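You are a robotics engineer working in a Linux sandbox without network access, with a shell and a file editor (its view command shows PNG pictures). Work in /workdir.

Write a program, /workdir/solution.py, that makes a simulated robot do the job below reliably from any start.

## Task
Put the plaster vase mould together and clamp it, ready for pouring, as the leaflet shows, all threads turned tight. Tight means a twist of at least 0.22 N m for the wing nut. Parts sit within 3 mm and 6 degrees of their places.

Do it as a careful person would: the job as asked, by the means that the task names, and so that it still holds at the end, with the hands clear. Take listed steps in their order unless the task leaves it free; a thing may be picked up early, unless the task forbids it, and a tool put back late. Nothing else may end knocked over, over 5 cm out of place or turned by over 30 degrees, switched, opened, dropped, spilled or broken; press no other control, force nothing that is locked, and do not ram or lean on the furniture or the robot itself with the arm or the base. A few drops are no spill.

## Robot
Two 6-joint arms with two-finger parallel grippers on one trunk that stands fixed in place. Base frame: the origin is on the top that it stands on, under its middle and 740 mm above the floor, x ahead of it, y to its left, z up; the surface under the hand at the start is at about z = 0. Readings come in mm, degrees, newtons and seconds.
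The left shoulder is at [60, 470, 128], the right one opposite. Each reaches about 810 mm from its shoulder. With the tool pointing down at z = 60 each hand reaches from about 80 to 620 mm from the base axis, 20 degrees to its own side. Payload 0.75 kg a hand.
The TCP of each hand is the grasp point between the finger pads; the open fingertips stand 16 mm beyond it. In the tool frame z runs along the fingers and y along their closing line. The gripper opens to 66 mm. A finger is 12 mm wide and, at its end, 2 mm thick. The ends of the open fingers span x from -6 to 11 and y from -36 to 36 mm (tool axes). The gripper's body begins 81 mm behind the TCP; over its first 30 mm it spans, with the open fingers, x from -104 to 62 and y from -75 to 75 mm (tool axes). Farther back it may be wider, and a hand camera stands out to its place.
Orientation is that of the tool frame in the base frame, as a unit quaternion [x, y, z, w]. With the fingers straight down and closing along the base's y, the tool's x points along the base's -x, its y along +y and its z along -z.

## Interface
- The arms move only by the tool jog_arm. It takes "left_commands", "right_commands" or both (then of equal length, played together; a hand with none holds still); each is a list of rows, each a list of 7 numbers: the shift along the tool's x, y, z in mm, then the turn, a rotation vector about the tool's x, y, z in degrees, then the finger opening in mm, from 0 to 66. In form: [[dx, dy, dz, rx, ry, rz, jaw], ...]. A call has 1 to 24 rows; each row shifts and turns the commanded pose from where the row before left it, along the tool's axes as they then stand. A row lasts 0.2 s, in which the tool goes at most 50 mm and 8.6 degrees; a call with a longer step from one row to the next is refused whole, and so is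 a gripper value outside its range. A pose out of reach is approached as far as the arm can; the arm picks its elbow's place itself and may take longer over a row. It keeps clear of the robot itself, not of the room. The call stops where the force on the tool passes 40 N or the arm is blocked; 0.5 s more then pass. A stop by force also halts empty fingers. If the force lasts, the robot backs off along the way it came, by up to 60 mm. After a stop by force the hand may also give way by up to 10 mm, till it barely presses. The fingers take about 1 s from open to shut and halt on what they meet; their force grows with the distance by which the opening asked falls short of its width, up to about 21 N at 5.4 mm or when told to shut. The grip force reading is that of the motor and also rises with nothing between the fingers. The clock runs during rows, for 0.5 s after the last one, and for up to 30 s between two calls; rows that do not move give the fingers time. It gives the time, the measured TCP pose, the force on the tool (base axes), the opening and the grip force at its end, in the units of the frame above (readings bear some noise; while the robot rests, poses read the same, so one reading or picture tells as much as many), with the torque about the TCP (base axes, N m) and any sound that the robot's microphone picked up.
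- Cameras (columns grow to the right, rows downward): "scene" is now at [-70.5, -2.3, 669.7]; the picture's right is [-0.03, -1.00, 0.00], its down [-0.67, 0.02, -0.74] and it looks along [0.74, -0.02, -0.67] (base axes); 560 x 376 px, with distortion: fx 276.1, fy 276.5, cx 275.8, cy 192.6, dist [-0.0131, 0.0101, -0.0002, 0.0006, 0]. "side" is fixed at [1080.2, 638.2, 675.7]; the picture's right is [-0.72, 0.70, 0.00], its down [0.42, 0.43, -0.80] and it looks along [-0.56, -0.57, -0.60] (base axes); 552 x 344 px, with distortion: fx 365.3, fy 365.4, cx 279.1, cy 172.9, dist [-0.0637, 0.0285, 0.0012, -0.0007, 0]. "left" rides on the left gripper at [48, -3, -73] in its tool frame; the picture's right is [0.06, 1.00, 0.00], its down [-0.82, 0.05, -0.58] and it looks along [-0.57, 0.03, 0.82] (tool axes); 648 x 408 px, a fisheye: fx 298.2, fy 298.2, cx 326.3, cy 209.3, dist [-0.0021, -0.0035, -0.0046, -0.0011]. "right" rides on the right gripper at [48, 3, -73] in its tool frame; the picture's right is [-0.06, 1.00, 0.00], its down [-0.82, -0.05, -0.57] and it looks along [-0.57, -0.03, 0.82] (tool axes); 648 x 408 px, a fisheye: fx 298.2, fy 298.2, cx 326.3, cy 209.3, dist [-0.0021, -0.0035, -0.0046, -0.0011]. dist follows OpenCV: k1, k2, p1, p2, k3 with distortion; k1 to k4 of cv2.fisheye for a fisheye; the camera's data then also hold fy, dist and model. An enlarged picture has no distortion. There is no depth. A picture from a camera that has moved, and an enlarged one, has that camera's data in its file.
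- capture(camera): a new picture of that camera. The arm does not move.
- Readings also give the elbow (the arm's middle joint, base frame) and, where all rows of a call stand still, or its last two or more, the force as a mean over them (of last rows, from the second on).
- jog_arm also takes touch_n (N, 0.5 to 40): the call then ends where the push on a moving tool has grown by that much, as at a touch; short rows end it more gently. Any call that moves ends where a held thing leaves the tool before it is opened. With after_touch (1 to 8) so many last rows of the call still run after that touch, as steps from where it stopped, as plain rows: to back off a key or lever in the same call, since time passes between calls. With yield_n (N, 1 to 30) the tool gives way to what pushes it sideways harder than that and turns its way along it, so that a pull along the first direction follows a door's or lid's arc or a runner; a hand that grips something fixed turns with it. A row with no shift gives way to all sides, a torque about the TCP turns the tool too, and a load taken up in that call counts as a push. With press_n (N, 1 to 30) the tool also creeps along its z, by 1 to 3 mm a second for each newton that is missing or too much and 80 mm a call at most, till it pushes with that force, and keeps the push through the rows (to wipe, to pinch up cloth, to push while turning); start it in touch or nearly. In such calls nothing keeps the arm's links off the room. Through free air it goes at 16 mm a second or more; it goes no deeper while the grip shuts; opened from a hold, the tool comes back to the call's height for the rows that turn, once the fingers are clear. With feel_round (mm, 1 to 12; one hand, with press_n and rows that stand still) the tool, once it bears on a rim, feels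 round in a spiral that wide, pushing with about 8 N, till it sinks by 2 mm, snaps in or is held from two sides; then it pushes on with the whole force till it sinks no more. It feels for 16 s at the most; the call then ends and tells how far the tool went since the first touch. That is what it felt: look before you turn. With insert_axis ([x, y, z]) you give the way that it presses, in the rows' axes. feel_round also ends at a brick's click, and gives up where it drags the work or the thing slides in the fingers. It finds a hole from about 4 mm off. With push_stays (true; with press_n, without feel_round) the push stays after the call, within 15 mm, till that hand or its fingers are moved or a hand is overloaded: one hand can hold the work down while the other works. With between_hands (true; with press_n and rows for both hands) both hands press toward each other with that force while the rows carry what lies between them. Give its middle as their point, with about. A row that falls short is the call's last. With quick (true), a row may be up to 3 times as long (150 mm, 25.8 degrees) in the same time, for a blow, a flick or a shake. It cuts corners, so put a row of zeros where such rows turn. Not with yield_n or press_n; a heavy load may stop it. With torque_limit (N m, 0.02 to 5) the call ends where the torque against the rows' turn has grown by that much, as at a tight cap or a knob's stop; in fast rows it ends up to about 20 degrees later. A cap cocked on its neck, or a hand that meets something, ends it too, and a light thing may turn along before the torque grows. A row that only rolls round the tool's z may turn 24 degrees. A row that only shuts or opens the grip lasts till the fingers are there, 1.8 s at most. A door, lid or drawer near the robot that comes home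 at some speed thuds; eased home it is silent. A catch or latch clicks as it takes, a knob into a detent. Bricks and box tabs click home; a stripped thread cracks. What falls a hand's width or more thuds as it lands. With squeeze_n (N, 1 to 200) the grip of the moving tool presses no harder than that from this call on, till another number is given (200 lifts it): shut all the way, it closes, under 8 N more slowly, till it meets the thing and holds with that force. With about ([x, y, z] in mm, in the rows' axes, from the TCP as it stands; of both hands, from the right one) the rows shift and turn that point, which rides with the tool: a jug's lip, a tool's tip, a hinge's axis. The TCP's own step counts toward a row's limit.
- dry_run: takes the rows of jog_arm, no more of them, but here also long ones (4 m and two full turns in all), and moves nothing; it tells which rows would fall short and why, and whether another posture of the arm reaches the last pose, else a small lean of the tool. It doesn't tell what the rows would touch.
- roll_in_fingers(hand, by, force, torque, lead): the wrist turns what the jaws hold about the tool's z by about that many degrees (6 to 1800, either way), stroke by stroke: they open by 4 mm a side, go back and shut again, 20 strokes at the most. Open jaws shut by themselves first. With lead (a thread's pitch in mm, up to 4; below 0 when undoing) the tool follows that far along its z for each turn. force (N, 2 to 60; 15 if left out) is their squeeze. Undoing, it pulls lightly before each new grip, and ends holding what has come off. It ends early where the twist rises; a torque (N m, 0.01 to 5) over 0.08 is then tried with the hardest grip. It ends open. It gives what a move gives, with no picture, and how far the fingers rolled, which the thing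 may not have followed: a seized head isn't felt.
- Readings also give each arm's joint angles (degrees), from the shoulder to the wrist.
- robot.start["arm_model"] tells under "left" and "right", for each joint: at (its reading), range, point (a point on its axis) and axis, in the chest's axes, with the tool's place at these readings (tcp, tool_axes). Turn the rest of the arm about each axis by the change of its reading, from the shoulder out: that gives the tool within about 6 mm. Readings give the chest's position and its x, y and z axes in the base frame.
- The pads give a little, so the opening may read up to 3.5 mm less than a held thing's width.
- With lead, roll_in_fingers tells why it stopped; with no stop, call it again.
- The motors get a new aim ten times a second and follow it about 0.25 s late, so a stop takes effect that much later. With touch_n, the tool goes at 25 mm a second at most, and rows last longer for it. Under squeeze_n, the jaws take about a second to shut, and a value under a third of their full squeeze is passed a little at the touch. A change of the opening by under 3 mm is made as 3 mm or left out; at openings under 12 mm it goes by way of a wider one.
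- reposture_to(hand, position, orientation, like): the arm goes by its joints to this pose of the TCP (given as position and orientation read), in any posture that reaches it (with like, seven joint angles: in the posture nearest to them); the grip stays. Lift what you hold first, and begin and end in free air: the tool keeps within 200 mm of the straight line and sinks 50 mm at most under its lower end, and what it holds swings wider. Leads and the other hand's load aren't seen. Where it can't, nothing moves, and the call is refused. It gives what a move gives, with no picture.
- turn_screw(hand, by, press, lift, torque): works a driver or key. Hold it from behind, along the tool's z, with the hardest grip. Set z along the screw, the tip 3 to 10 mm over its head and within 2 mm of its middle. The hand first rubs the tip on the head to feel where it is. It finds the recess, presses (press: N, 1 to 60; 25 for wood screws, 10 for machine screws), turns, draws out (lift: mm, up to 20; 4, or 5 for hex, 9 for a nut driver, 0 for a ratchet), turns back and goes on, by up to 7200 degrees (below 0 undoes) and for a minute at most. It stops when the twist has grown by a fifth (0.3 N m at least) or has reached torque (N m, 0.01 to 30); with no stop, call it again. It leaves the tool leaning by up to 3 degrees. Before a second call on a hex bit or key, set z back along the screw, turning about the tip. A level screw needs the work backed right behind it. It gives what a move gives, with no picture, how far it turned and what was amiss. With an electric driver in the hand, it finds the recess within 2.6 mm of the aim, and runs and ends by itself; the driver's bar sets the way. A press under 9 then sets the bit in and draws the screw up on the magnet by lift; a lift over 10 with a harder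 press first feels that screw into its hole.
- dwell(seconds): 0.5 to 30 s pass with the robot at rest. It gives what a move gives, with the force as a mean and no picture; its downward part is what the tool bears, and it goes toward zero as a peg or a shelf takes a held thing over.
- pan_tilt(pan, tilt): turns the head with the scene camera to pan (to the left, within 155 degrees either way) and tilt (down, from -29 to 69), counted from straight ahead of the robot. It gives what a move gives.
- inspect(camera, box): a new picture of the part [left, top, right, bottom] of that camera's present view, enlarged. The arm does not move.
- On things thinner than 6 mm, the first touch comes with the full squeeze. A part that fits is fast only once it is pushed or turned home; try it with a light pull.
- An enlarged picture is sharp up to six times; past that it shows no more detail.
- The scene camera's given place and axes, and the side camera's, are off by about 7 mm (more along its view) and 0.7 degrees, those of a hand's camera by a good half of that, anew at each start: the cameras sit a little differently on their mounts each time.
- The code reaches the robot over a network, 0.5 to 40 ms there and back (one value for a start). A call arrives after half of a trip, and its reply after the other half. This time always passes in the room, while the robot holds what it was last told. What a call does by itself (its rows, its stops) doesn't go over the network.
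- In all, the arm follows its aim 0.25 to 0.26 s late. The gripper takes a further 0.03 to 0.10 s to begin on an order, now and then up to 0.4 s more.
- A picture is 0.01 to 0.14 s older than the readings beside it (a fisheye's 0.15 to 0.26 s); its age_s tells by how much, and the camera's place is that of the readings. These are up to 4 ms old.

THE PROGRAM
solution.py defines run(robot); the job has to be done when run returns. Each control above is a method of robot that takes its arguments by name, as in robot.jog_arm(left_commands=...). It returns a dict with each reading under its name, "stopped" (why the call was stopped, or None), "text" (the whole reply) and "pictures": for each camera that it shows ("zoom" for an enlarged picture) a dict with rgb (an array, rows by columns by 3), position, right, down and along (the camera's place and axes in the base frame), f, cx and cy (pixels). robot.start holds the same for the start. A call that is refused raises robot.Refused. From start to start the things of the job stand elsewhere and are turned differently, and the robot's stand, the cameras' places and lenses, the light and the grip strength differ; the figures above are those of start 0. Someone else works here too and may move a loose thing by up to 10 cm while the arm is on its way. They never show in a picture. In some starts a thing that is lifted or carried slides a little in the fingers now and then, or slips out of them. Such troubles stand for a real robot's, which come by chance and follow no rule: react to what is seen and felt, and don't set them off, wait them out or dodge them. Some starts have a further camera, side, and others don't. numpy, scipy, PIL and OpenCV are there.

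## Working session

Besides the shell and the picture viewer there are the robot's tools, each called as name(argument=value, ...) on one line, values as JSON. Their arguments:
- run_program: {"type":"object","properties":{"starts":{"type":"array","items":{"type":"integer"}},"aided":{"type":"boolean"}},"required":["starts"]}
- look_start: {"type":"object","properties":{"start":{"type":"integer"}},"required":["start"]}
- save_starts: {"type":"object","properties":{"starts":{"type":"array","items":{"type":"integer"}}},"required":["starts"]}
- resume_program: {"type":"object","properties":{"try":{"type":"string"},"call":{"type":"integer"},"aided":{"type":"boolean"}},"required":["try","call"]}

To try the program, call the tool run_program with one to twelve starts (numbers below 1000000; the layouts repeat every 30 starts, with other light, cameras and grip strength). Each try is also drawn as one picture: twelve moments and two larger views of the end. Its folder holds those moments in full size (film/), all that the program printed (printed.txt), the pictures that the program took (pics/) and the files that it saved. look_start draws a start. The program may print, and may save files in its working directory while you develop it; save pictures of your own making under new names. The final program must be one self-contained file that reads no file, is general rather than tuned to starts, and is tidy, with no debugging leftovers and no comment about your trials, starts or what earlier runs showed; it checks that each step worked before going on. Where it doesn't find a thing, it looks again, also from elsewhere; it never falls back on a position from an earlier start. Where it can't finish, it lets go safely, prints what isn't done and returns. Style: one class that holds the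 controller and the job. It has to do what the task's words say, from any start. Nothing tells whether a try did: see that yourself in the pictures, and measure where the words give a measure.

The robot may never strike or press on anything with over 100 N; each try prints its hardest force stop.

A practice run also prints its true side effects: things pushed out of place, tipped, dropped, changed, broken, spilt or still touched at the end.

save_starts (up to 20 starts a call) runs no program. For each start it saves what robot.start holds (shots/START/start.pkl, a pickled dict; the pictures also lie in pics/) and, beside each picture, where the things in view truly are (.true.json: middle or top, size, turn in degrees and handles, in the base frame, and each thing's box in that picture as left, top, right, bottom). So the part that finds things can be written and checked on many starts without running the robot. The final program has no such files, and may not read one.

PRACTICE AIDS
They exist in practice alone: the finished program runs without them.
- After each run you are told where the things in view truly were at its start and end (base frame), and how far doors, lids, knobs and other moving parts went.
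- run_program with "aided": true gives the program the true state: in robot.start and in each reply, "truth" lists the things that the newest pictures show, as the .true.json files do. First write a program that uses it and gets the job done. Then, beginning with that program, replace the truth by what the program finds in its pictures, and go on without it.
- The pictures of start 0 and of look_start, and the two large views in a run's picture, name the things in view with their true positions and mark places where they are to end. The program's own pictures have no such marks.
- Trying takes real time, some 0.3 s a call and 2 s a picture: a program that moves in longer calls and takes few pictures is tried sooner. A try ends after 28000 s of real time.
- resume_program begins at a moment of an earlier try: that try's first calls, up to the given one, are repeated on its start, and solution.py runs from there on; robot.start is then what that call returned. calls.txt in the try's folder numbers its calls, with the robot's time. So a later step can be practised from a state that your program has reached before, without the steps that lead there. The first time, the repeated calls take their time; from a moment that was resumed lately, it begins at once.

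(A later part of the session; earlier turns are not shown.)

```bash
cd /workdir && cat src/40_vision.py tools/lib.py tools/mont.py
```

```text
# ---------------------------------------------------------------- pictures

def view_of(picture):
    """A picture with its camera: pose (camera to base frame), lens and a log image for finding edges."""
    axes = np.c_[picture["right"], picture["down"], picture["along"]]
    u, _, v = np.linalg.svd(axes)
    rgb = np.asarray(picture["rgb"], np.float32)
    smooth = cv2.GaussianBlur(rgb, (0, 0), 0.8)
    return Record(pose=pose(u @ v, picture["position"]), rgb=smooth, log=np.log(smooth + 20),
                  size=np.array(rgb.shape[1::-1]), f=np.array([picture["f"], picture.get("fy", picture["f"])]),
                  centre=np.array([picture["cx"], picture["cy"]]), model=picture.get("model"),
                  dist=picture.get("dist"), masks={})


def project(view, points):
    """Pixels of points in the base frame."""
    p = apply(inv(view.pose), points)
    if view.model == "fisheye":
        r = np.maximum(norm(p[..., :2], axis=-1), 1e-9)
        t = np.arctan2(r, p[..., 2])
        flat = p[..., :2] * (t * np.polyval([*view.dist[::-1], 1], np.minimum(t, 1.3) ** 2) / r)[..., None]
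    else:
        flat = p[..., :2] / np.maximum(p[..., 2:], 1.0)
        if view.model == "radial":
            r2 = np.minimum(np.sum(flat ** 2, axis=-1, keepdims=True), 2.0)
            flat = flat * (1 + view.dist[0] * r2 + view.dist[1] * r2 ** 2)
    return flat * view.f + view.centre


def on_plane(view, pixels, z):
    """Where the rays through pixels of an undistorted view meet the height z."""
    flat = (np.asarray(pixels, float) - view.centre) / view.f
    rays = np.concatenate([flat, np.ones_like(flat[..., :1])], axis=-1) @ view.pose[:3, :3].T
    return view.pose[:3, 3] + rays * (z - view.pose[2, 3]) / np.minimum(rays[..., 2:], -1e-3)


def in_view(view, pixels, margin=2):
    return np.all((pixels >= margin) & (pixels <= view.size - 1 - margin), axis=-1)


def sample(image, pixels):
    """Bilinear values of an image at a two-dimensional array of pixels."""
    return cv2.remap(image, pixels.astype(np.float32), None, cv2.INTER_LINEAR, borderMode=cv2.BORDER_REPLICATE)


def hidden(eye, points, bodies, slack=1.0):
    """Which points are hidden from the eye by bodies, a list of (mesh, pose)."""
    rays = points - eye
    reach = norm(rays, axis=1)
    rays = (rays / reach[:, None]).astype(np.float32)
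    result = np.zeros(len(points), bool)
    for body, T in bodies:
        middle = apply(T, body.middle) - eye
        near = np.flatnonzero(~result & (norm(np.cross(rays, middle), axis=1) < body.radius))
        if not len(near):
            continue
        corners = (apply(T, body.points) - eye)[body.faces]
        normals = body.normals @ T[:3, :3].T
        height = np.sum(normals * corners[:, 0], axis=1)
        front = height < 0
        corners, normals, height = corners[front], normals[front], height[front]
        inside = np.ones((len(near), len(corners)), bool)
        for i in range(3):
            inside &= rays[near] @ np.cross(corners[:, i], corners[:, i - 2]).T.astype(np.float32) <= 0
        ray, face = np.nonzero(inside)
        depth = height[face] / np.minimum(np.sum(rays[near[ray]] * normals[face], axis=1), -1e-9)
        result[near[ray[depth < reach[near[ray]] - slack]]] = True
    return result


def edge_points(view, body, T, others=(), count=260):
    """Evenly spread points on the edges that show: (points, their edges' directions, whether on the outline)."""
    eye = view.pose[:3, 3]
    facing = np.sum(body.normals * (apply(inv(T), eye) - body.points[body.faces[:, 0]]), axis=1) > 0
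    a, b = facing[body.pairs].T
    chosen = np.flatnonzero((a != b) | (body.sharp & a))
    ends = body.points[body.edges[chosen]]
    pixels = np.clip(project(view, apply(T, ends)), -0.3 * view.size, 1.3 * view.size)
    run = np.r_[0, np.cumsum(norm(pixels[:, 1] - pixels[:, 0], axis=1) + 1e-6)]
    spots = np.arange(0.5, count) * run[-1] / count
    k = np.searchsorted(run, spots) - 1
    part = ((spots - run[k]) / (run[k + 1] - run[k]))[:, None]
    points = ends[k, 0] * (1 - part) + ends[k, 1] * part
    along = unit(ends[k, 1] - ends[k, 0])
    world = apply(T, points)
    keep = in_view(view, project(view, world), 4) & (apply(inv(view.pose), world)[:, 2] > 10)
    keep[keep] = ~hidden(eye, world[keep], [(body, T), *others], 2.5)
    return Record(points=points[keep], along=along[keep], outline=(a != b)[chosen][k][keep],
                  edge=chosen[k][keep], part=part[keep], share=keep.mean())


def edge_frames(view, T, found):
    """Pixels of edge points and the unit normals of their edges in the picture."""
    pixels = project(view, apply(T, found.points))
    tangents = unit(project(view, apply(T, found.points + 0.2 * found.along)) - pixels)
    return pixels, np.c_[-tangents[:, 1], tangents[:, 0]]


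def nearest_steps(view, pixels, normals, span):
    """For each pixel: the distance along its normal to the likeliest step in colour, and a weight for it."""
    steps = np.arange(-span - 2, span + 3)
    line = pixels[:, None] + steps[None, :, None] * normals[:, None]
    side = np.c_[normals[:, 1], -normals[:, 0]][:, None]
    profile = sum(sample(view.log, line + k * side) for k in (-2, -1, 0, 1, 2)) / 5
    slope = norm(profile[:, 2:] - profile[:, :-2], axis=2)
    left, mid, right = slope[:, :-2], slope[:, 1:-1], slope[:, 2:]
    strength = np.where((mid >= left) & (mid > right), mid, 0)
    merit = strength / (strength + 0.15) * np.exp(-(steps[2:-2] / span) ** 2)
    best = (np.arange(len(pixels)), merit.argmax(1))
    fine = 0.5 * (left - right)[best] / np.minimum((left - 2 * mid + right)[best], -1e-6)
    return steps[2:-2][best[1]] + np.clip(fine, -0.5, 0.5), np.clip((strength[best] - 0.02) / 0.1, 0, 1)


def pixel_motion(view, T, points, normals):
    """How far each edge point moves along its normal for each component of a nudge of T."""
    world = apply(T, points)
    here = project(view, world)
    pull = np.stack([np.sum((project(view, world + 0.1 * e) - here) * normals, axis=1) / 0.1 for e in np.eye(3)], 1)
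    return np.c_[pull, np.cross(world - T[:3, 3], pull)]


def fit(views, body, T, spread, others=(), spans=(12, 8, 5, 3, 2), prior=None, count=260):
    """Moves the pose T until the body's edges lie on those in the views.

    spread is how far (mm, radians) the six parts of a nudge may be expected to take the pose from prior.
    Gives the pose, the share of visible edge that was matched, and the share of edge that is visible.
    """
    prior = T if prior is None else prior
    stiffness = np.diag(1 / np.asarray(spread, float) ** 2)
    result = Record(pose=T, score=0.0, share=0.0, certainty=stiffness)
    for span in spans:
        rows, gaps, weights, shares = [], [], [], []
        for view in views:
            found = edge_points(view, body, T, [*others, *getattr(view, "blockers", ())], count)
            if len(found.points) > 8:
                pixels, normals = edge_frames(view, T, found)
                gap, weight = nearest_steps(view, pixels, normals, span)
                rows.append(pixel_motion(view, T, found.points, normals))
                gaps.append(gap)
                weights.append(weight)
                shares.append(found.share)
        if not rows:
            return Record(pose=T, score=0.0, share=0.0, certainty=stiffness)
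        J, gap, weight = np.vstack(rows), np.concatenate(gaps), np.concatenate(weights)
        step, away = np.zeros(6), offset(T, prior)
        for scale in np.geomspace(span, max(span / 4, 0.7), 6):
            w = weight / (1 + ((gap - J @ step) / scale) ** 2) ** 2 / (3 * max(scale, 1.0) ** 2) * 260 / count
            certainty = J.T @ (J * w[:, None]) + stiffness
            step = np.linalg.solve(certainty, J.T @ (w * gap) - stiffness @ away)
        T = nudged(T, step)
        score = np.mean(np.sqrt(weight) * np.exp(-((gap - J @ step) / 1.5) ** 2))
        result = Record(pose=T, score=score, share=max(shares), certainty=certainty)
    return result


def edge_maps(view, blur):
    """For eight directions of the normal: how near each pixel lies to an edge that runs that way."""
    key = ("edges", blur)
    if key not in view.masks:
        gx, gy = (cv2.Sobel(view.log, cv2.CV_32F, *d, scale=0.25) for d in ((1, 0), (0, 1)))
        xx, yy, xy = (gx * gx).sum(2), (gy * gy).sum(2), (gx * gy).sum(2)
        strength = np.clip((np.sqrt(xx + yy) - 0.04) / 0.15, 0, 1)
        angle = 0.5 * np.arctan2(2 * xy, xx - yy)
        disc = cv2.getStructuringElement(cv2.MORPH_ELLIPSE, (blur | 1, blur | 1))
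        maps = []
        for k in range(8):
            spread = cv2.GaussianBlur(cv2.dilate(strength * np.cos(angle - k * np.pi / 8) ** 8, disc), (0, 0), blur / 2)
            maps.append(spread - 0.6 * cv2.blur(spread, (8 * blur, 8 * blur)))
        view.masks[key] = np.array(maps)
    return view.masks[key]


def slide(view, body, guesses, reach, others=(), keep=4, blur=5):
    """Slides each guessed pose level over the view by up to reach (mm); the best placings, best first."""
    maps, results = edge_maps(view, blur), []
    for T in guesses:
        found = edge_points(view, body, T, others, 140)
        if len(found.points) < 20:
            continue
        pixels, normals = edge_frames(view, T, found)
        bins = np.round(np.arctan2(normals[:, 1], normals[:, 0]) * 8 / np.pi).astype(int) % 8
        world = apply(T, found.points)
        motion = np.stack([project(view, world + e) - pixels for e in np.eye(3)[:2]], 1)
        pitch = max(0.7 * blur / norm(motion, axis=2).mean(), reach / 22)
        grid = np.mgrid[-reach:reach + 1e-3:pitch, -reach:reach + 1e-3:pitch].reshape(2, -1).T
        grid = grid[norm(grid, axis=1) <= reach * 1.05]
        spots = np.clip(pixels[:, None] + grid @ motion, 0, view.size - 1).round().astype(int)
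        score = maps[bins[:, None], spots[..., 1], spots[..., 0]].mean(0)
        results.append((score.max(), shifted(T, [*grid[score.argmax()], 0])))
    results.sort(key=lambda r: -r[0])
    return [T for _, T in results[:keep]]

import glob, pickle, sys, json, os
sys.path.insert(0,'/workdir/tools')
from mont import mont
_src=''.join(open(f).read() for f in sorted(glob.glob('/workdir/src/*.py')))
open('/tmp/_lib_src.py','w').write(_src)
exec(compile(_src,'/tmp/_lib_src.py','exec'))
np.set_printoptions(precision=2, suppress=True, linewidth=200)
def draw(view, items, img=None, scale=1, others=()):
    im=cv2.resize(np.clip(view.rgb,0,255).astype(np.uint8)[...,::-1].copy(),None,fx=scale,fy=scale,interpolation=cv2.INTER_CUBIC) if img is None else img
    for k,(b,T) in enumerate(items):
        e=edge_points(view,b,T,[*others,*getattr(view,'blockers',())],500)
        for p,o in zip(project(view,apply(T,e.points)),e.outline):
            cv2.circle(im,tuple(int(round(((x+.5)*scale-.5)*16)) for x in p),12,(0,255,0) if o else (255,0,255),-1,cv2.LINE_AA,4)
    return im
def calib(make, P, names, obs, iters=8, spread=(30,30,30,.2,.2,.2), span=4, verbose=True):
    "joint fit of shape parameters and a pose per observation; obs: list of [view, T]"
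    for it in range(iters):
        m=make(P); dm=[]
        for n in names:
            Q=dict(P); Q[n]+=0.05; dm.append((make(Q).points-m.points)/0.05)
        N=len(names); H=np.zeros((N+6*len(obs),)*2); g=np.zeros(len(H)); sc=[]
        for k,o in enumerate(obs):
            v,T=o[:2]
            e=edge_points(v,m,T,getattr(v,'blockers',()),900); px,nr=edge_frames(v,T,e); gap,w=nearest_steps(v,px,nr,span)
            J=pixel_motion(v,T,e.points,nr); ed=m.edges[e.edge]
            S=np.stack([np.sum(((d[ed[:,0]]*(1-e.part)+d[ed[:,1]]*e.part)@T[:3,:3].T)*J[:,:3],1) for d in dm],1)
            sc.append(np.mean(np.sqrt(w)*np.exp(-(gap/1.5)**2)))
            w=w/(1+(gap/(span/2.5))**2)**2
            A=np.c_[S,J]; ix=np.r_[np.arange(N),N+6*k+np.arange(6)]
            H[np.ix_(ix,ix)]+=A.T@(A*w[:,None]); g[ix]+=A.T@(w*gap)
        H+=np.diag(np.r_[np.ones(N)*3,np.tile(1/np.array(spread)**2,len(obs))])
        d=np.linalg.solve(H,g)
        for n,x in zip(names,d): P[n]+=x
        for k,o in enumerate(obs): o[1]=nudged(o[1],d[N+6*k:N+6*k+6])
    if verbose: print({n:round(float(P[n]),2) for n in names}, np.round(sc,2))
    return P
def rectify(view,T,u0,u1,v0,v1,s=6,grid=10):
    "picture of the plane z=0 of frame T"
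    u,v=np.meshgrid(np.arange(u0,u1,1/s),np.arange(v1,v0,-1/s))
    im=np.clip(sample(view.rgb,project(view,apply(T,np.dstack([u,v,0*u])))),0,255).astype(np.uint8)[...,::-1].copy()
    for x in np.arange(np.ceil(u0/grid)*grid,u1,grid):
        for y in np.arange(np.ceil(v0/grid)*grid,v1,grid):
            cv2.drawMarker(im,(int((x-u0)*s),int((v1-y)*s)),(0,0,255) if x==0 or y==0 else (255,0,0),0,5,1)
    return im
import sys, cv2, numpy as np
def mont(files, out, cols=2, scale=1.0):
    ims=[cv2.imread(f) if isinstance(f,str) else f for f in files]
    ims=[cv2.resize(i,None,fx=scale,fy=scale,interpolation=cv2.INTER_CUBIC if scale>1 else cv2.INTER_AREA) for i in ims]
    h=max(i.shape[0] for i in ims); w=max(i.shape[1] for i in ims)
    rows=(len(ims)+cols-1)//cols
    M=np.zeros((rows*h,cols*w,3),np.uint8)
    for k,i in enumerate(ims):
        M[k//cols*h:k//cols*h+i.shape[0],k%cols*w:k%cols*w+i.shape[1]]=i
    cv2.imwrite(out,M)
if __name__=='__main__':
    mont(sys.argv[4:], sys.argv[1], int(sys.argv[2]), float(sys.argv[3]))
```

```bash
cd /workdir && cat dev/kin.py dev/ex.py dev/cal_base.py dev/cal_parts.py; cat /tmp/c.py
```

```text
import numpy as np, cv2, pickle
from scipy.spatial.transform import Rotation as Rot
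np.set_printoptions(precision=2, suppress=True, linewidth=200)
def rx(a):
    c, s = np.cos(a), np.sin(a); return np.array([[1,0,0],[0,c,-s],[0,s,c]])
def ry(a):
    c, s = np.cos(a), np.sin(a); return np.array([[c,0,s],[0,1,0],[-s,0,c]])
def rz(a):
    c, s = np.cos(a), np.sin(a); return np.array([[c,-s,0],[s,c,0],[0,0,1]])
def pose(R=None, p=(0,0,0)):
    T=np.eye(4); T[:3,3]=p
    if R is not None: T[:3,:3]=R
    return T
def inv(T):
    return pose(T[:3,:3].T, -T[:3,:3].T@T[:3,3])
DOWN=np.diag([-1.,1,-1])
SIGN={'left':np.array([-1,1,1,-1,1,-1.]),'right':np.ones(6)}
SH={'left':np.array([59.9,469.9,128.]),'right':np.array([59.9,-470.1,128.])}
UP=np.array([59.55,0,300.]); FORE=300.; HAND=199.7
def fk(h,q,full=False):
    "q: six joint angles, rad, right-arm sign convention"
    R1=rz(q[0]); R2=R1@ry(q[1]); e=SH[h]+R2@UP
    R3=R2@ry(q[2]-np.pi/2); w=e+R3[:,0]*FORE
    R4=R3@rx(q[3]); R5=R4@ry(q[4]); R6=R5@rx(q[5])
    T=pose(R6@ry(np.pi/2), w+R6[:,0]*HAND)
    if full: return T,[SH[h],SH[h],e,w,w,w],[R1[:,2],R1[:,1],R1[:,1],R3[:,0],R4[:,1],R5[:,0]]
    return T
def ik(h,T,near=None):
    w=T[:3,3]-T[:3,2]*HAND-SH[h]
    q0=np.arctan2(w[1],w[0]); r=np.hypot(w[0],w[1]); d=np.linalg.norm(w); L=np.linalg.norm(UP)
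    if d>L+FORE-1e-3 or d<60: return None
    a=np.arccos((L*L+d*d-FORE**2)/(2*L*d)); b=np.arccos((L*L+FORE**2-d*d)/(2*L*FORE))
    off=np.arctan2(UP[0],UP[2])
    q1=np.arctan2(r,w[2])-a-off; q2=np.pi-b+off
    M=(rz(q0)@ry(q1+q2-np.pi/2)).T@T[:3,:3]@ry(-np.pi/2)
    q4=np.arccos(np.clip(M[0,0],-1,1)); q3=np.arctan2(M[1,0],-M[2,0]); q5=np.arctan2(M[0,1],M[0,2])
    q=np.array([q0,q1,q2,q3,q4,q5])
    if near is not None: q[5]+=2*np.pi*np.round((near[5]-q[5])/(2*np.pi))
    return q
def readq(r,h):
    return np.radians(np.delete(np.array(r[h+'_joint angles']),2))*SIGN[h]
def readT(r,h):
    return pose(Rot.from_quat(r[h+'_orientation']).as_matrix(), r[h+'_position'])
def rows_between(A,B,jaw,step=25,turn=6,n=None):
    rv=Rot.from_matrix(A[:3,:3].T@B[:3,:3]).as_rotvec()
    n=n or max(1,int(np.ceil(max(np.linalg.norm(B[:3,3]-A[:3,3])/step,np.degrees(np.linalg.norm(rv))/turn))))
    rows=[];P=A
    for i in range(1,n+1):
        Q=pose(A[:3,:3]@Rot.from_rotvec(rv*i/n).as_matrix(),A[:3,3]+(B[:3,3]-A[:3,3])*i/n)
        D=inv(P)@Q; rows.append([*map(float,D[:3,3]),*map(float,Rot.from_matrix(D[:3,:3]).as_rotvec(degrees=True)),jaw]); P=Q
    return rows
def jac(h,q):
    T,P,A=fk(h,q,True)
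    return np.array([np.r_[np.cross(a,T[:3,3]-p),a] for p,a in zip(P,A)]).T
def torq(r,h):
    q=ik(h,readT(r,h),readq(r,h)); J=jac(h,q)
    return J[:3].T@np.array(r.get(h+'_mean force',r[h+'_wrist_force']))/1000+J[3:].T@np.array(r[h+'_moment'])
class Ex:
    def __init__(s,robot):
        s.r=robot; s.last=robot.start; s.log=[]; s.pics=[]
        s.cmd={h:pose(DOWN,robot.start[h+'_position']) for h in ('left','right')}
        s.jaw={'left':66,'right':66}
    def go(s,h,T,step=25,turn=6,**kw):
        rows=rows_between(s.cmd[h],T,s.jaw[h],step,turn)
        for i in range(0,len(rows),24):
            s.last=s.r.jog_arm(**{h+'_commands':rows[i:i+24]},**kw)
            if s.last['stopped']: print('STOP',s.last['stopped'])
        s.cmd[h]=T.copy()
        s.log.append((h,T.copy(),{k:v for k,v in s.last.items() if k not in('pictures','text')}))
        return s.last
    def snap(s,h,tag,box=None):
        r=s.r.inspect(camera=h,box=[int(b) for b in box]) if box is not None else s.r.capture(camera=h)
        p=list(r['pictures'].values())[0]
        s.pics.append(dict(tag=tag,cam=h,box=box,pic=p,read={k:v for k,v in s.last.items() if k not in('pictures','text')}))
        return p
    def save(s):
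        pickle.dump(dict(log=s.log,pics=s.pics,start=s.r.start),open('data.pkl','wb'))
def tool(h,p,roll=0,tilt=0):
    yaw=np.arctan2(p[1]-SH[h][1],p[0]-SH[h][0])
    return pose(rz(yaw)@ry(-np.radians(tilt))@DOWN@rz(np.radians(roll)),p)
def projf(p,X):
    d=np.array([p['right'],p['down'],p['along']])@(np.array(X)-p['position']); r=np.hypot(d[0],d[1]); th=np.arctan2(r,d[2])
    return np.array([p['cx'],p['cy']])+p['f']*th*d[:2]/r
def mount(robot,h):
    p=robot.start['pictures'][h]; return inv(readT(robot.start,h))@pose(np.c_[p['right'],p['down'],p['along']],p['position'])
def boxof(C,X,half):
    p=dict(right=C[:3,0],down=C[:3,1],along=C[:3,2],position=C[:3,3],cx=326.3,cy=209.3,f=298.2)
    c=projf(p,X); w=np.arctan(half/np.linalg.norm(np.array(X)-C[:3,3]))*298+10
    return c,np.clip([c[0]-w,c[1]-w,c[0]+w,c[1]+w],0,[648,408,648,408])
def okq(q):
    return q is not None and abs(q[5])<2.9 and abs(q[3])<1.5 and 0.3<q[4]<2.1 and q[2]>0.33 and q[1]<1.15
def shoot(e,h,tag,X,half):
    e.last=e.r.dwell(seconds=0.8)
    c,b=boxof(readT(e.last,h)@mount(e.r,h),X,half); e.snap(h,tag,b)
def order(h,Ts):
    Q=[ik(h,T) for T in Ts]; idx=sorted(range(len(Ts)),key=lambda i:Q[i][5]); return [Ts[i] for i in idx]
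def jgo(e,h,T):
    q0=ik(h,e.cmd[h]); q1=ik(h,T); A=e.cmd[h].copy(); n=int(max(np.abs(q1-q0).max()/0.09,np.linalg.norm(T[:3,3]-A[:3,3])/20))+1; rows=[]; P=A
    for i in range(1,n+1):
        Q=fk(h,q0+(q1-q0)*i/n); Q[2,3]=max(Q[2,3],min(A[2,3],T[2,3])); rows+=rows_between(P,Q,e.jaw[h],40,8); P=Q
    for i in range(0,len(rows),24):
        e.last=e.r.jog_arm(**{h+'_commands':rows[i:i+24]})
        if e.last['stopped']: print('STOP',e.last['stopped'])
    e.cmd[h]=T.copy(); e.log.append((h,T.copy(),{k:v for k,v in e.last.items() if k not in('pictures','text')}))
import sys; sys.path.insert(0,'/workdir/tools')
from lib import *
def zp(run,n):
    p=json.load(open(f'runs/{run}/pics/{n:03d}_zoom.json')); p['rgb']=cv2.imread(f'runs/{run}/pics/{n:03d}_zoom.png')[...,::-1]; return view_of(p)
def make(P):
    g=P.get
    pcs=[block((-100,-65,0),(100,65,g('plate'))), lathe([(g('R'),g('plate')),(g('R'),g('H')-g('ch')),(g('R')-g('ch'),g('H'))],48), lathe([(g('br'),g('H')),(g('br2'),g('H')+g('bh'))],24)]
    for k in range(4):
        for s in (-1,1):
            a=rad(45+90*k+s*g('sa')); pcs.append(lathe([(g('s0'),g('H')),(g('s1'),g('H')+g('sh'))],12,(g('sr')*np.cos(a),g('sr')*np.sin(a),0)))
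    for s in (-1,1):
        pcs.append(lathe([(g('rr'),g('plate')),(g('rr'),g('rh'))],16,(s*g('rx'),0,0))); pcs.append(lathe([(g('tr'),g('rh')),(g('tr'),g('top')-1),(g('tr')-.8,g('top'))],16,(s*g('rx'),0,0)))
    return mesh(*pcs)
P=dict(plate=8,R=50,H=22,ch=.8,br=13,br2=12.5,bh=2,sa=22.5,s0=4.5,s1=3,sh=6,sr=38,rr=6.5,rh=120,rx=75,tr=4,top=138)
if __name__=='__main__':
    T0=yawed(rad(-169),(413,-26,12))
    vs=[zp('004_start0',6),zp('004_start0',8)]
    obs=[]
    for v in vs:
        r=fit([v],make(P),T0,(10,10,10,.02,.02,.03),spans=(20,14,10,8,5,3)); obs.append([v,r.pose]); print(r.score,offset(r.pose,T0))
    calib(make,P,[n for n in P if n not in('ch','top')],obs,span=6,spread=(1,1,1,.002,.002,.01))
    calib(make,P,[n for n in P if n not in('ch','top')],obs,span=3,spread=(1,1,1,.002,.002,.01))
    mont([draw(v,[(make(P),T)],scale=1.5) for v,T in obs],'view/a.png',2)
import sys; sys.path.insert(0,'/workdir/tools'); sys.path.insert(0,'/workdir/dev')
from lib import *
def side(P):
    g=P.get; rings=[]
    u=np.linspace(-1,1,13); fl=np.abs(np.sin((u+1)*1.5*np.pi))
    for z,R,r in ((0,g('R0'),g('r0')),(g('zl')-8,g('R0'),g('r1')),(g('zl'),g('R0'),g('r2')),(g('zl')+.01,g('R1'),g('r2')),(g('zl')+12,g('R1'),g('r3')),(70-g('ch'),g('R1'),g('r4')),(70,g('R2'),g('r5'))):
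        rings.append(np.vstack([arc(R,z,u*(np.pi/4-g('gap')/R)),arc(r+g('fl')*fl,z,-u*(np.pi/4-g('gap')/r))]))
    pcs=[loft(rings),lathe([(g('s0'),70),(g('s1'),76)],12,(g('sr'),0,0))]
    for s in (-1,1):
        a=rad(s*g('ka')); pcs.append(lathe([(g('k0')-.3,-.05),(g('k0'),-.04)],16,(g('kr')*np.cos(a),g('kr')*np.sin(a),0),caps=False))
    return mesh(*pcs)
PS=dict(R0=51,R1=48,R2=46.5,zl=34,ch=3,r0=22,r1=25,r2=26,r3=24,r4=21,r5=21,fl=1.5,gap=.2,s0=5,s1=3,sr=36,ka=23,kr=39,k0=5.7)
def nut(P):
    g=P.get
    w=prism([(g('a0'),g('a1')),(g('b0'),g('b1')),(g('c0'),g('c1')),(g('d0'),g('d1')),(g('e0'),g('e1')),((g('e0')+g('a0'))/2,(g('e1')+g('a1'))/2)],-g('t'),g('t'))
    return mesh(lathe([(g('R'),0),(g('R'),g('H'))],24),lathe([(g('r')+.1,g('H')+.04),(g('r'),g('H')+.05)],16,caps=False),lathe([(g('r'),-.05),(g('r')+.1,-.04)],16,caps=False),*[placed(pose(rot('z',a)@rot('x',np.pi/2)),w) for a in (0,np.pi)])
PN=dict(R=8.5,H=10,r=4.3,t=1.75,a0=7,a1=2,b0=18,b1=9,c0=21,c1=20,d0=15,d1=22,e0=6.5,e1=10)
def hoop(P):
    g=P.get
    pcs=[lathe([(g('r'),0),(g('R'),0),(g('R'),g('H')),(g('r'),g('H')),(g('r'),0)],48,caps=False)]
    for a in (0,np.pi): pcs.append(placed(yawed(a),block((-g('w'),g('R')-.5,g('l0')),(g('w'),g('L'),g('l1')))))
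    return mesh(*pcs)
PH=dict(r=48.5,R=52,H=14,w=6,L=69,l0=0,l1=16)
def collar(P):
    g=P.get
    pcs=[lathe([(g('r'),0),(g('R'),0),(g('R'),g('H')),(g('r'),g('H')),(g('r'),0)],48,caps=False)]
    return mesh(*pcs)
PC=dict(r=20,R=47,H=18)
def funnel(P):
    g=P.get
    return mesh(lathe([(g('r0')-2,0),(g('r0'),0),(g('r1'),g('z1')),(g('r2'),g('z2')),(g('r3'),g('z3')),(27,54),(g('ri'),54),(g('r3')-2.5,g('z3')),(g('r1')-2,g('z1')),(g('r0')-2,0)],32,caps=False))
PF=dict(r0=9,r1=9,z1=14,r2=13,z2=16,r3=27,z3=44,ri=24.5)
def yoke(P):
    g=P.get; c=g('c'); d=g('d')
    pcs=[prism([(-95,-22+d),(-95+c,-22),(95-c,-22),(95,-22+d),(95,22-d),(95-c,22),(-95+c,22),(-95,22-d)],0,10)]
    for x,r in ((0,g('r')),(-g('x'),g('h')),(g('x'),g('h'))): pcs.append(lathe([(r+.1,10.04),(r,10.05)],16,(x,0,0),caps=False))
    return mesh(*pcs)
PY=dict(c=8,d=8,r=11,h=5,x=78)
def centred(m,R,c): 
    p=m.points@R.T; return pose(R,np.array(c)-(p.min(0)+p.max(0))/2)
def init(v,m,Ts,reach=25,spread=(8,8,8,.05,.05,.06)):
    best=None
    for G in slide(v,m,[raised(T,dz) for T in Ts for dz in (-8,0,8)],reach,keep=6,blur=15):
        r=fit([v],m,G,spread,spans=(30,20,14,10,8,5,3))
        if best is None or r.score>best.score: best=r
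    return [v,best.pose]
if __name__=='__main__':
    D=[p for s in (3,9) for p in pickle.load(open(f'runs/010_start{s}/data.pkl','rb'))['pics']]
    V=lambda i:view_of(D[i]['pic']); ims=[]; res={}
    def do(name,mk,P,groups,fixed=()):
        m=mk(P); obs=[init(V(i),m,[centred(m,R,c) for R in Rs]) for ids,Rs,c in groups for i in ids]
        for sp in (20,12,6,4): calib(mk,P,[n for n in P if n not in fixed],obs,span=sp,iters=6,verbose=sp==4,spread=(3,3,3,.02,.02,.02))
        m=mk(P); ims.extend(draw(v,[(m,T)]) for v,T in obs[::max(1,len(obs)//4)][:4]); res[name]=(P,obs)
    Z=lambda a:rot('z',rad(a))
    do('side',side,PS,[(range(7),[Z(-99)],(395,-422,50)),(range(23,29),[Z(a)@rot('y',-np.pi/2) for a in (-1,179)],(226,-340,18))],('R0',))
    do('nut',nut,PN,[(range(7,11),[Z(90)],(405,225,23)),([29],[Z(-161)@rot('x',a) for a in (-np.pi/2,np.pi/2)],(315,60,21))],('R',))
    do('hoop',hoop,PH,[(range(11,14),[Z(138)],(575,173,20)),(range(30,33),[Z(90)],(533,151,20))],('R',))
    do('collar',collar,PC,[(range(14,17),[Z(24)],(526,371,21)),(range(33,36),[Z(131)],(549,340,21))],('R',))
    do('funnel',funnel,PF,[(range(17,20),[Z(0)],(415,315,41)),(range(36,39),[Z(0)],(418,296,41))])
    do('yoke',yoke,PY,[(range(20,23),[Z(90)],(330,240,29)),(range(39,42),[Z(90)],(333,221,29))])
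    mont(ims,'view/a.png',6,0.5); pickle.dump(res,open('/tmp/parts.pkl','wb'))
import sys; sys.path.insert(0,'/workdir/tools'); sys.path.insert(0,'/workdir/dev')
from lib import *
import kin
from scipy.optimize import least_squares
out=pickle.load(open('/tmp/baseobs.pkl','rb'))
def cam(p): 
    u,_,v=np.linalg.svd(np.c_[p['right'],p['down'],p['along']]); return pose(u@v,p['position'])
for s in (0,3,15):
  st=pickle.load(open(f'shots/{s}/start.pkl','rb'))
  for h in ('right','left'):
    O=[o for o in out if o[2]==s and o[3]==h]
    Ms=[inv(kin.readT(o[4],h))@cam(o[0]) for o in O]; M=nudged(Ms[0],np.mean([offset(m,Ms[0]) for m in Ms],0))
    Q=[kin.ik(h,cam(o[0])@inv(M)) for o in O]
    def feats(q):
        T,Pt,A=kin.fk(h,q,True)
        m=[(1.0,(Pt[1]+Pt[2])/2,2),(1.0,(Pt[2]+Pt[3])/2,4),(1.0,T[:3,3]-110*T[:3,2],6)]
        return np.array([sum(w*np.cross(c-Pt[j],[0,0,-1.])@A[j] for w,c,n in m if j<n) for j in range(6)])/1000
    F=[feats(q) for q in Q]
    for mode in ('off','off+flex','off+flex+basetilt'):
        def res(x):
            R=[]
            for o,q,f in zip(O,Q,F):
                dq=x[:6].copy()
                if 'flex' in mode: dq+=x[12:18]*f
                T=kin.fk(h,q+np.radians(dq))
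                if 'basetilt' in mode: T=pose(None,kin.SH[h])@nudged(np.eye(4),np.r_[x[18:21],np.radians(x[21:24])])@pose(None,-kin.SH[h])@T
                C=T@nudged(M,np.r_[x[6:9],np.radians(x[9:12])])
                d=offset(C@inv(cam(o[0]))@o[1]@pose(None,(0,0,50)),o[5]@pose(None,(0,0,50))); R.append(np.r_[d[:3],np.degrees(d[3:])*3])
            return np.r_[np.ravel(R),x[:6]/3,x[6:9]/4,x[9:12]/.4,x[12:18]/10,x[18:21]/3,x[21:]/1]
        r=least_squares(res,np.zeros(24),loss='soft_l1'); R=r.fun[:6*len(O)].reshape(-1,6)
        print(s,h,mode,'rms',np.sqrt((R**2).mean(0))/[1,1,1,3,3,3],'dq',r.x[:6],'cam',r.x[6:12], r.x[12:18] if 'flex' in mode else '', r.x[18:] if 'tilt' in mode else '')
```

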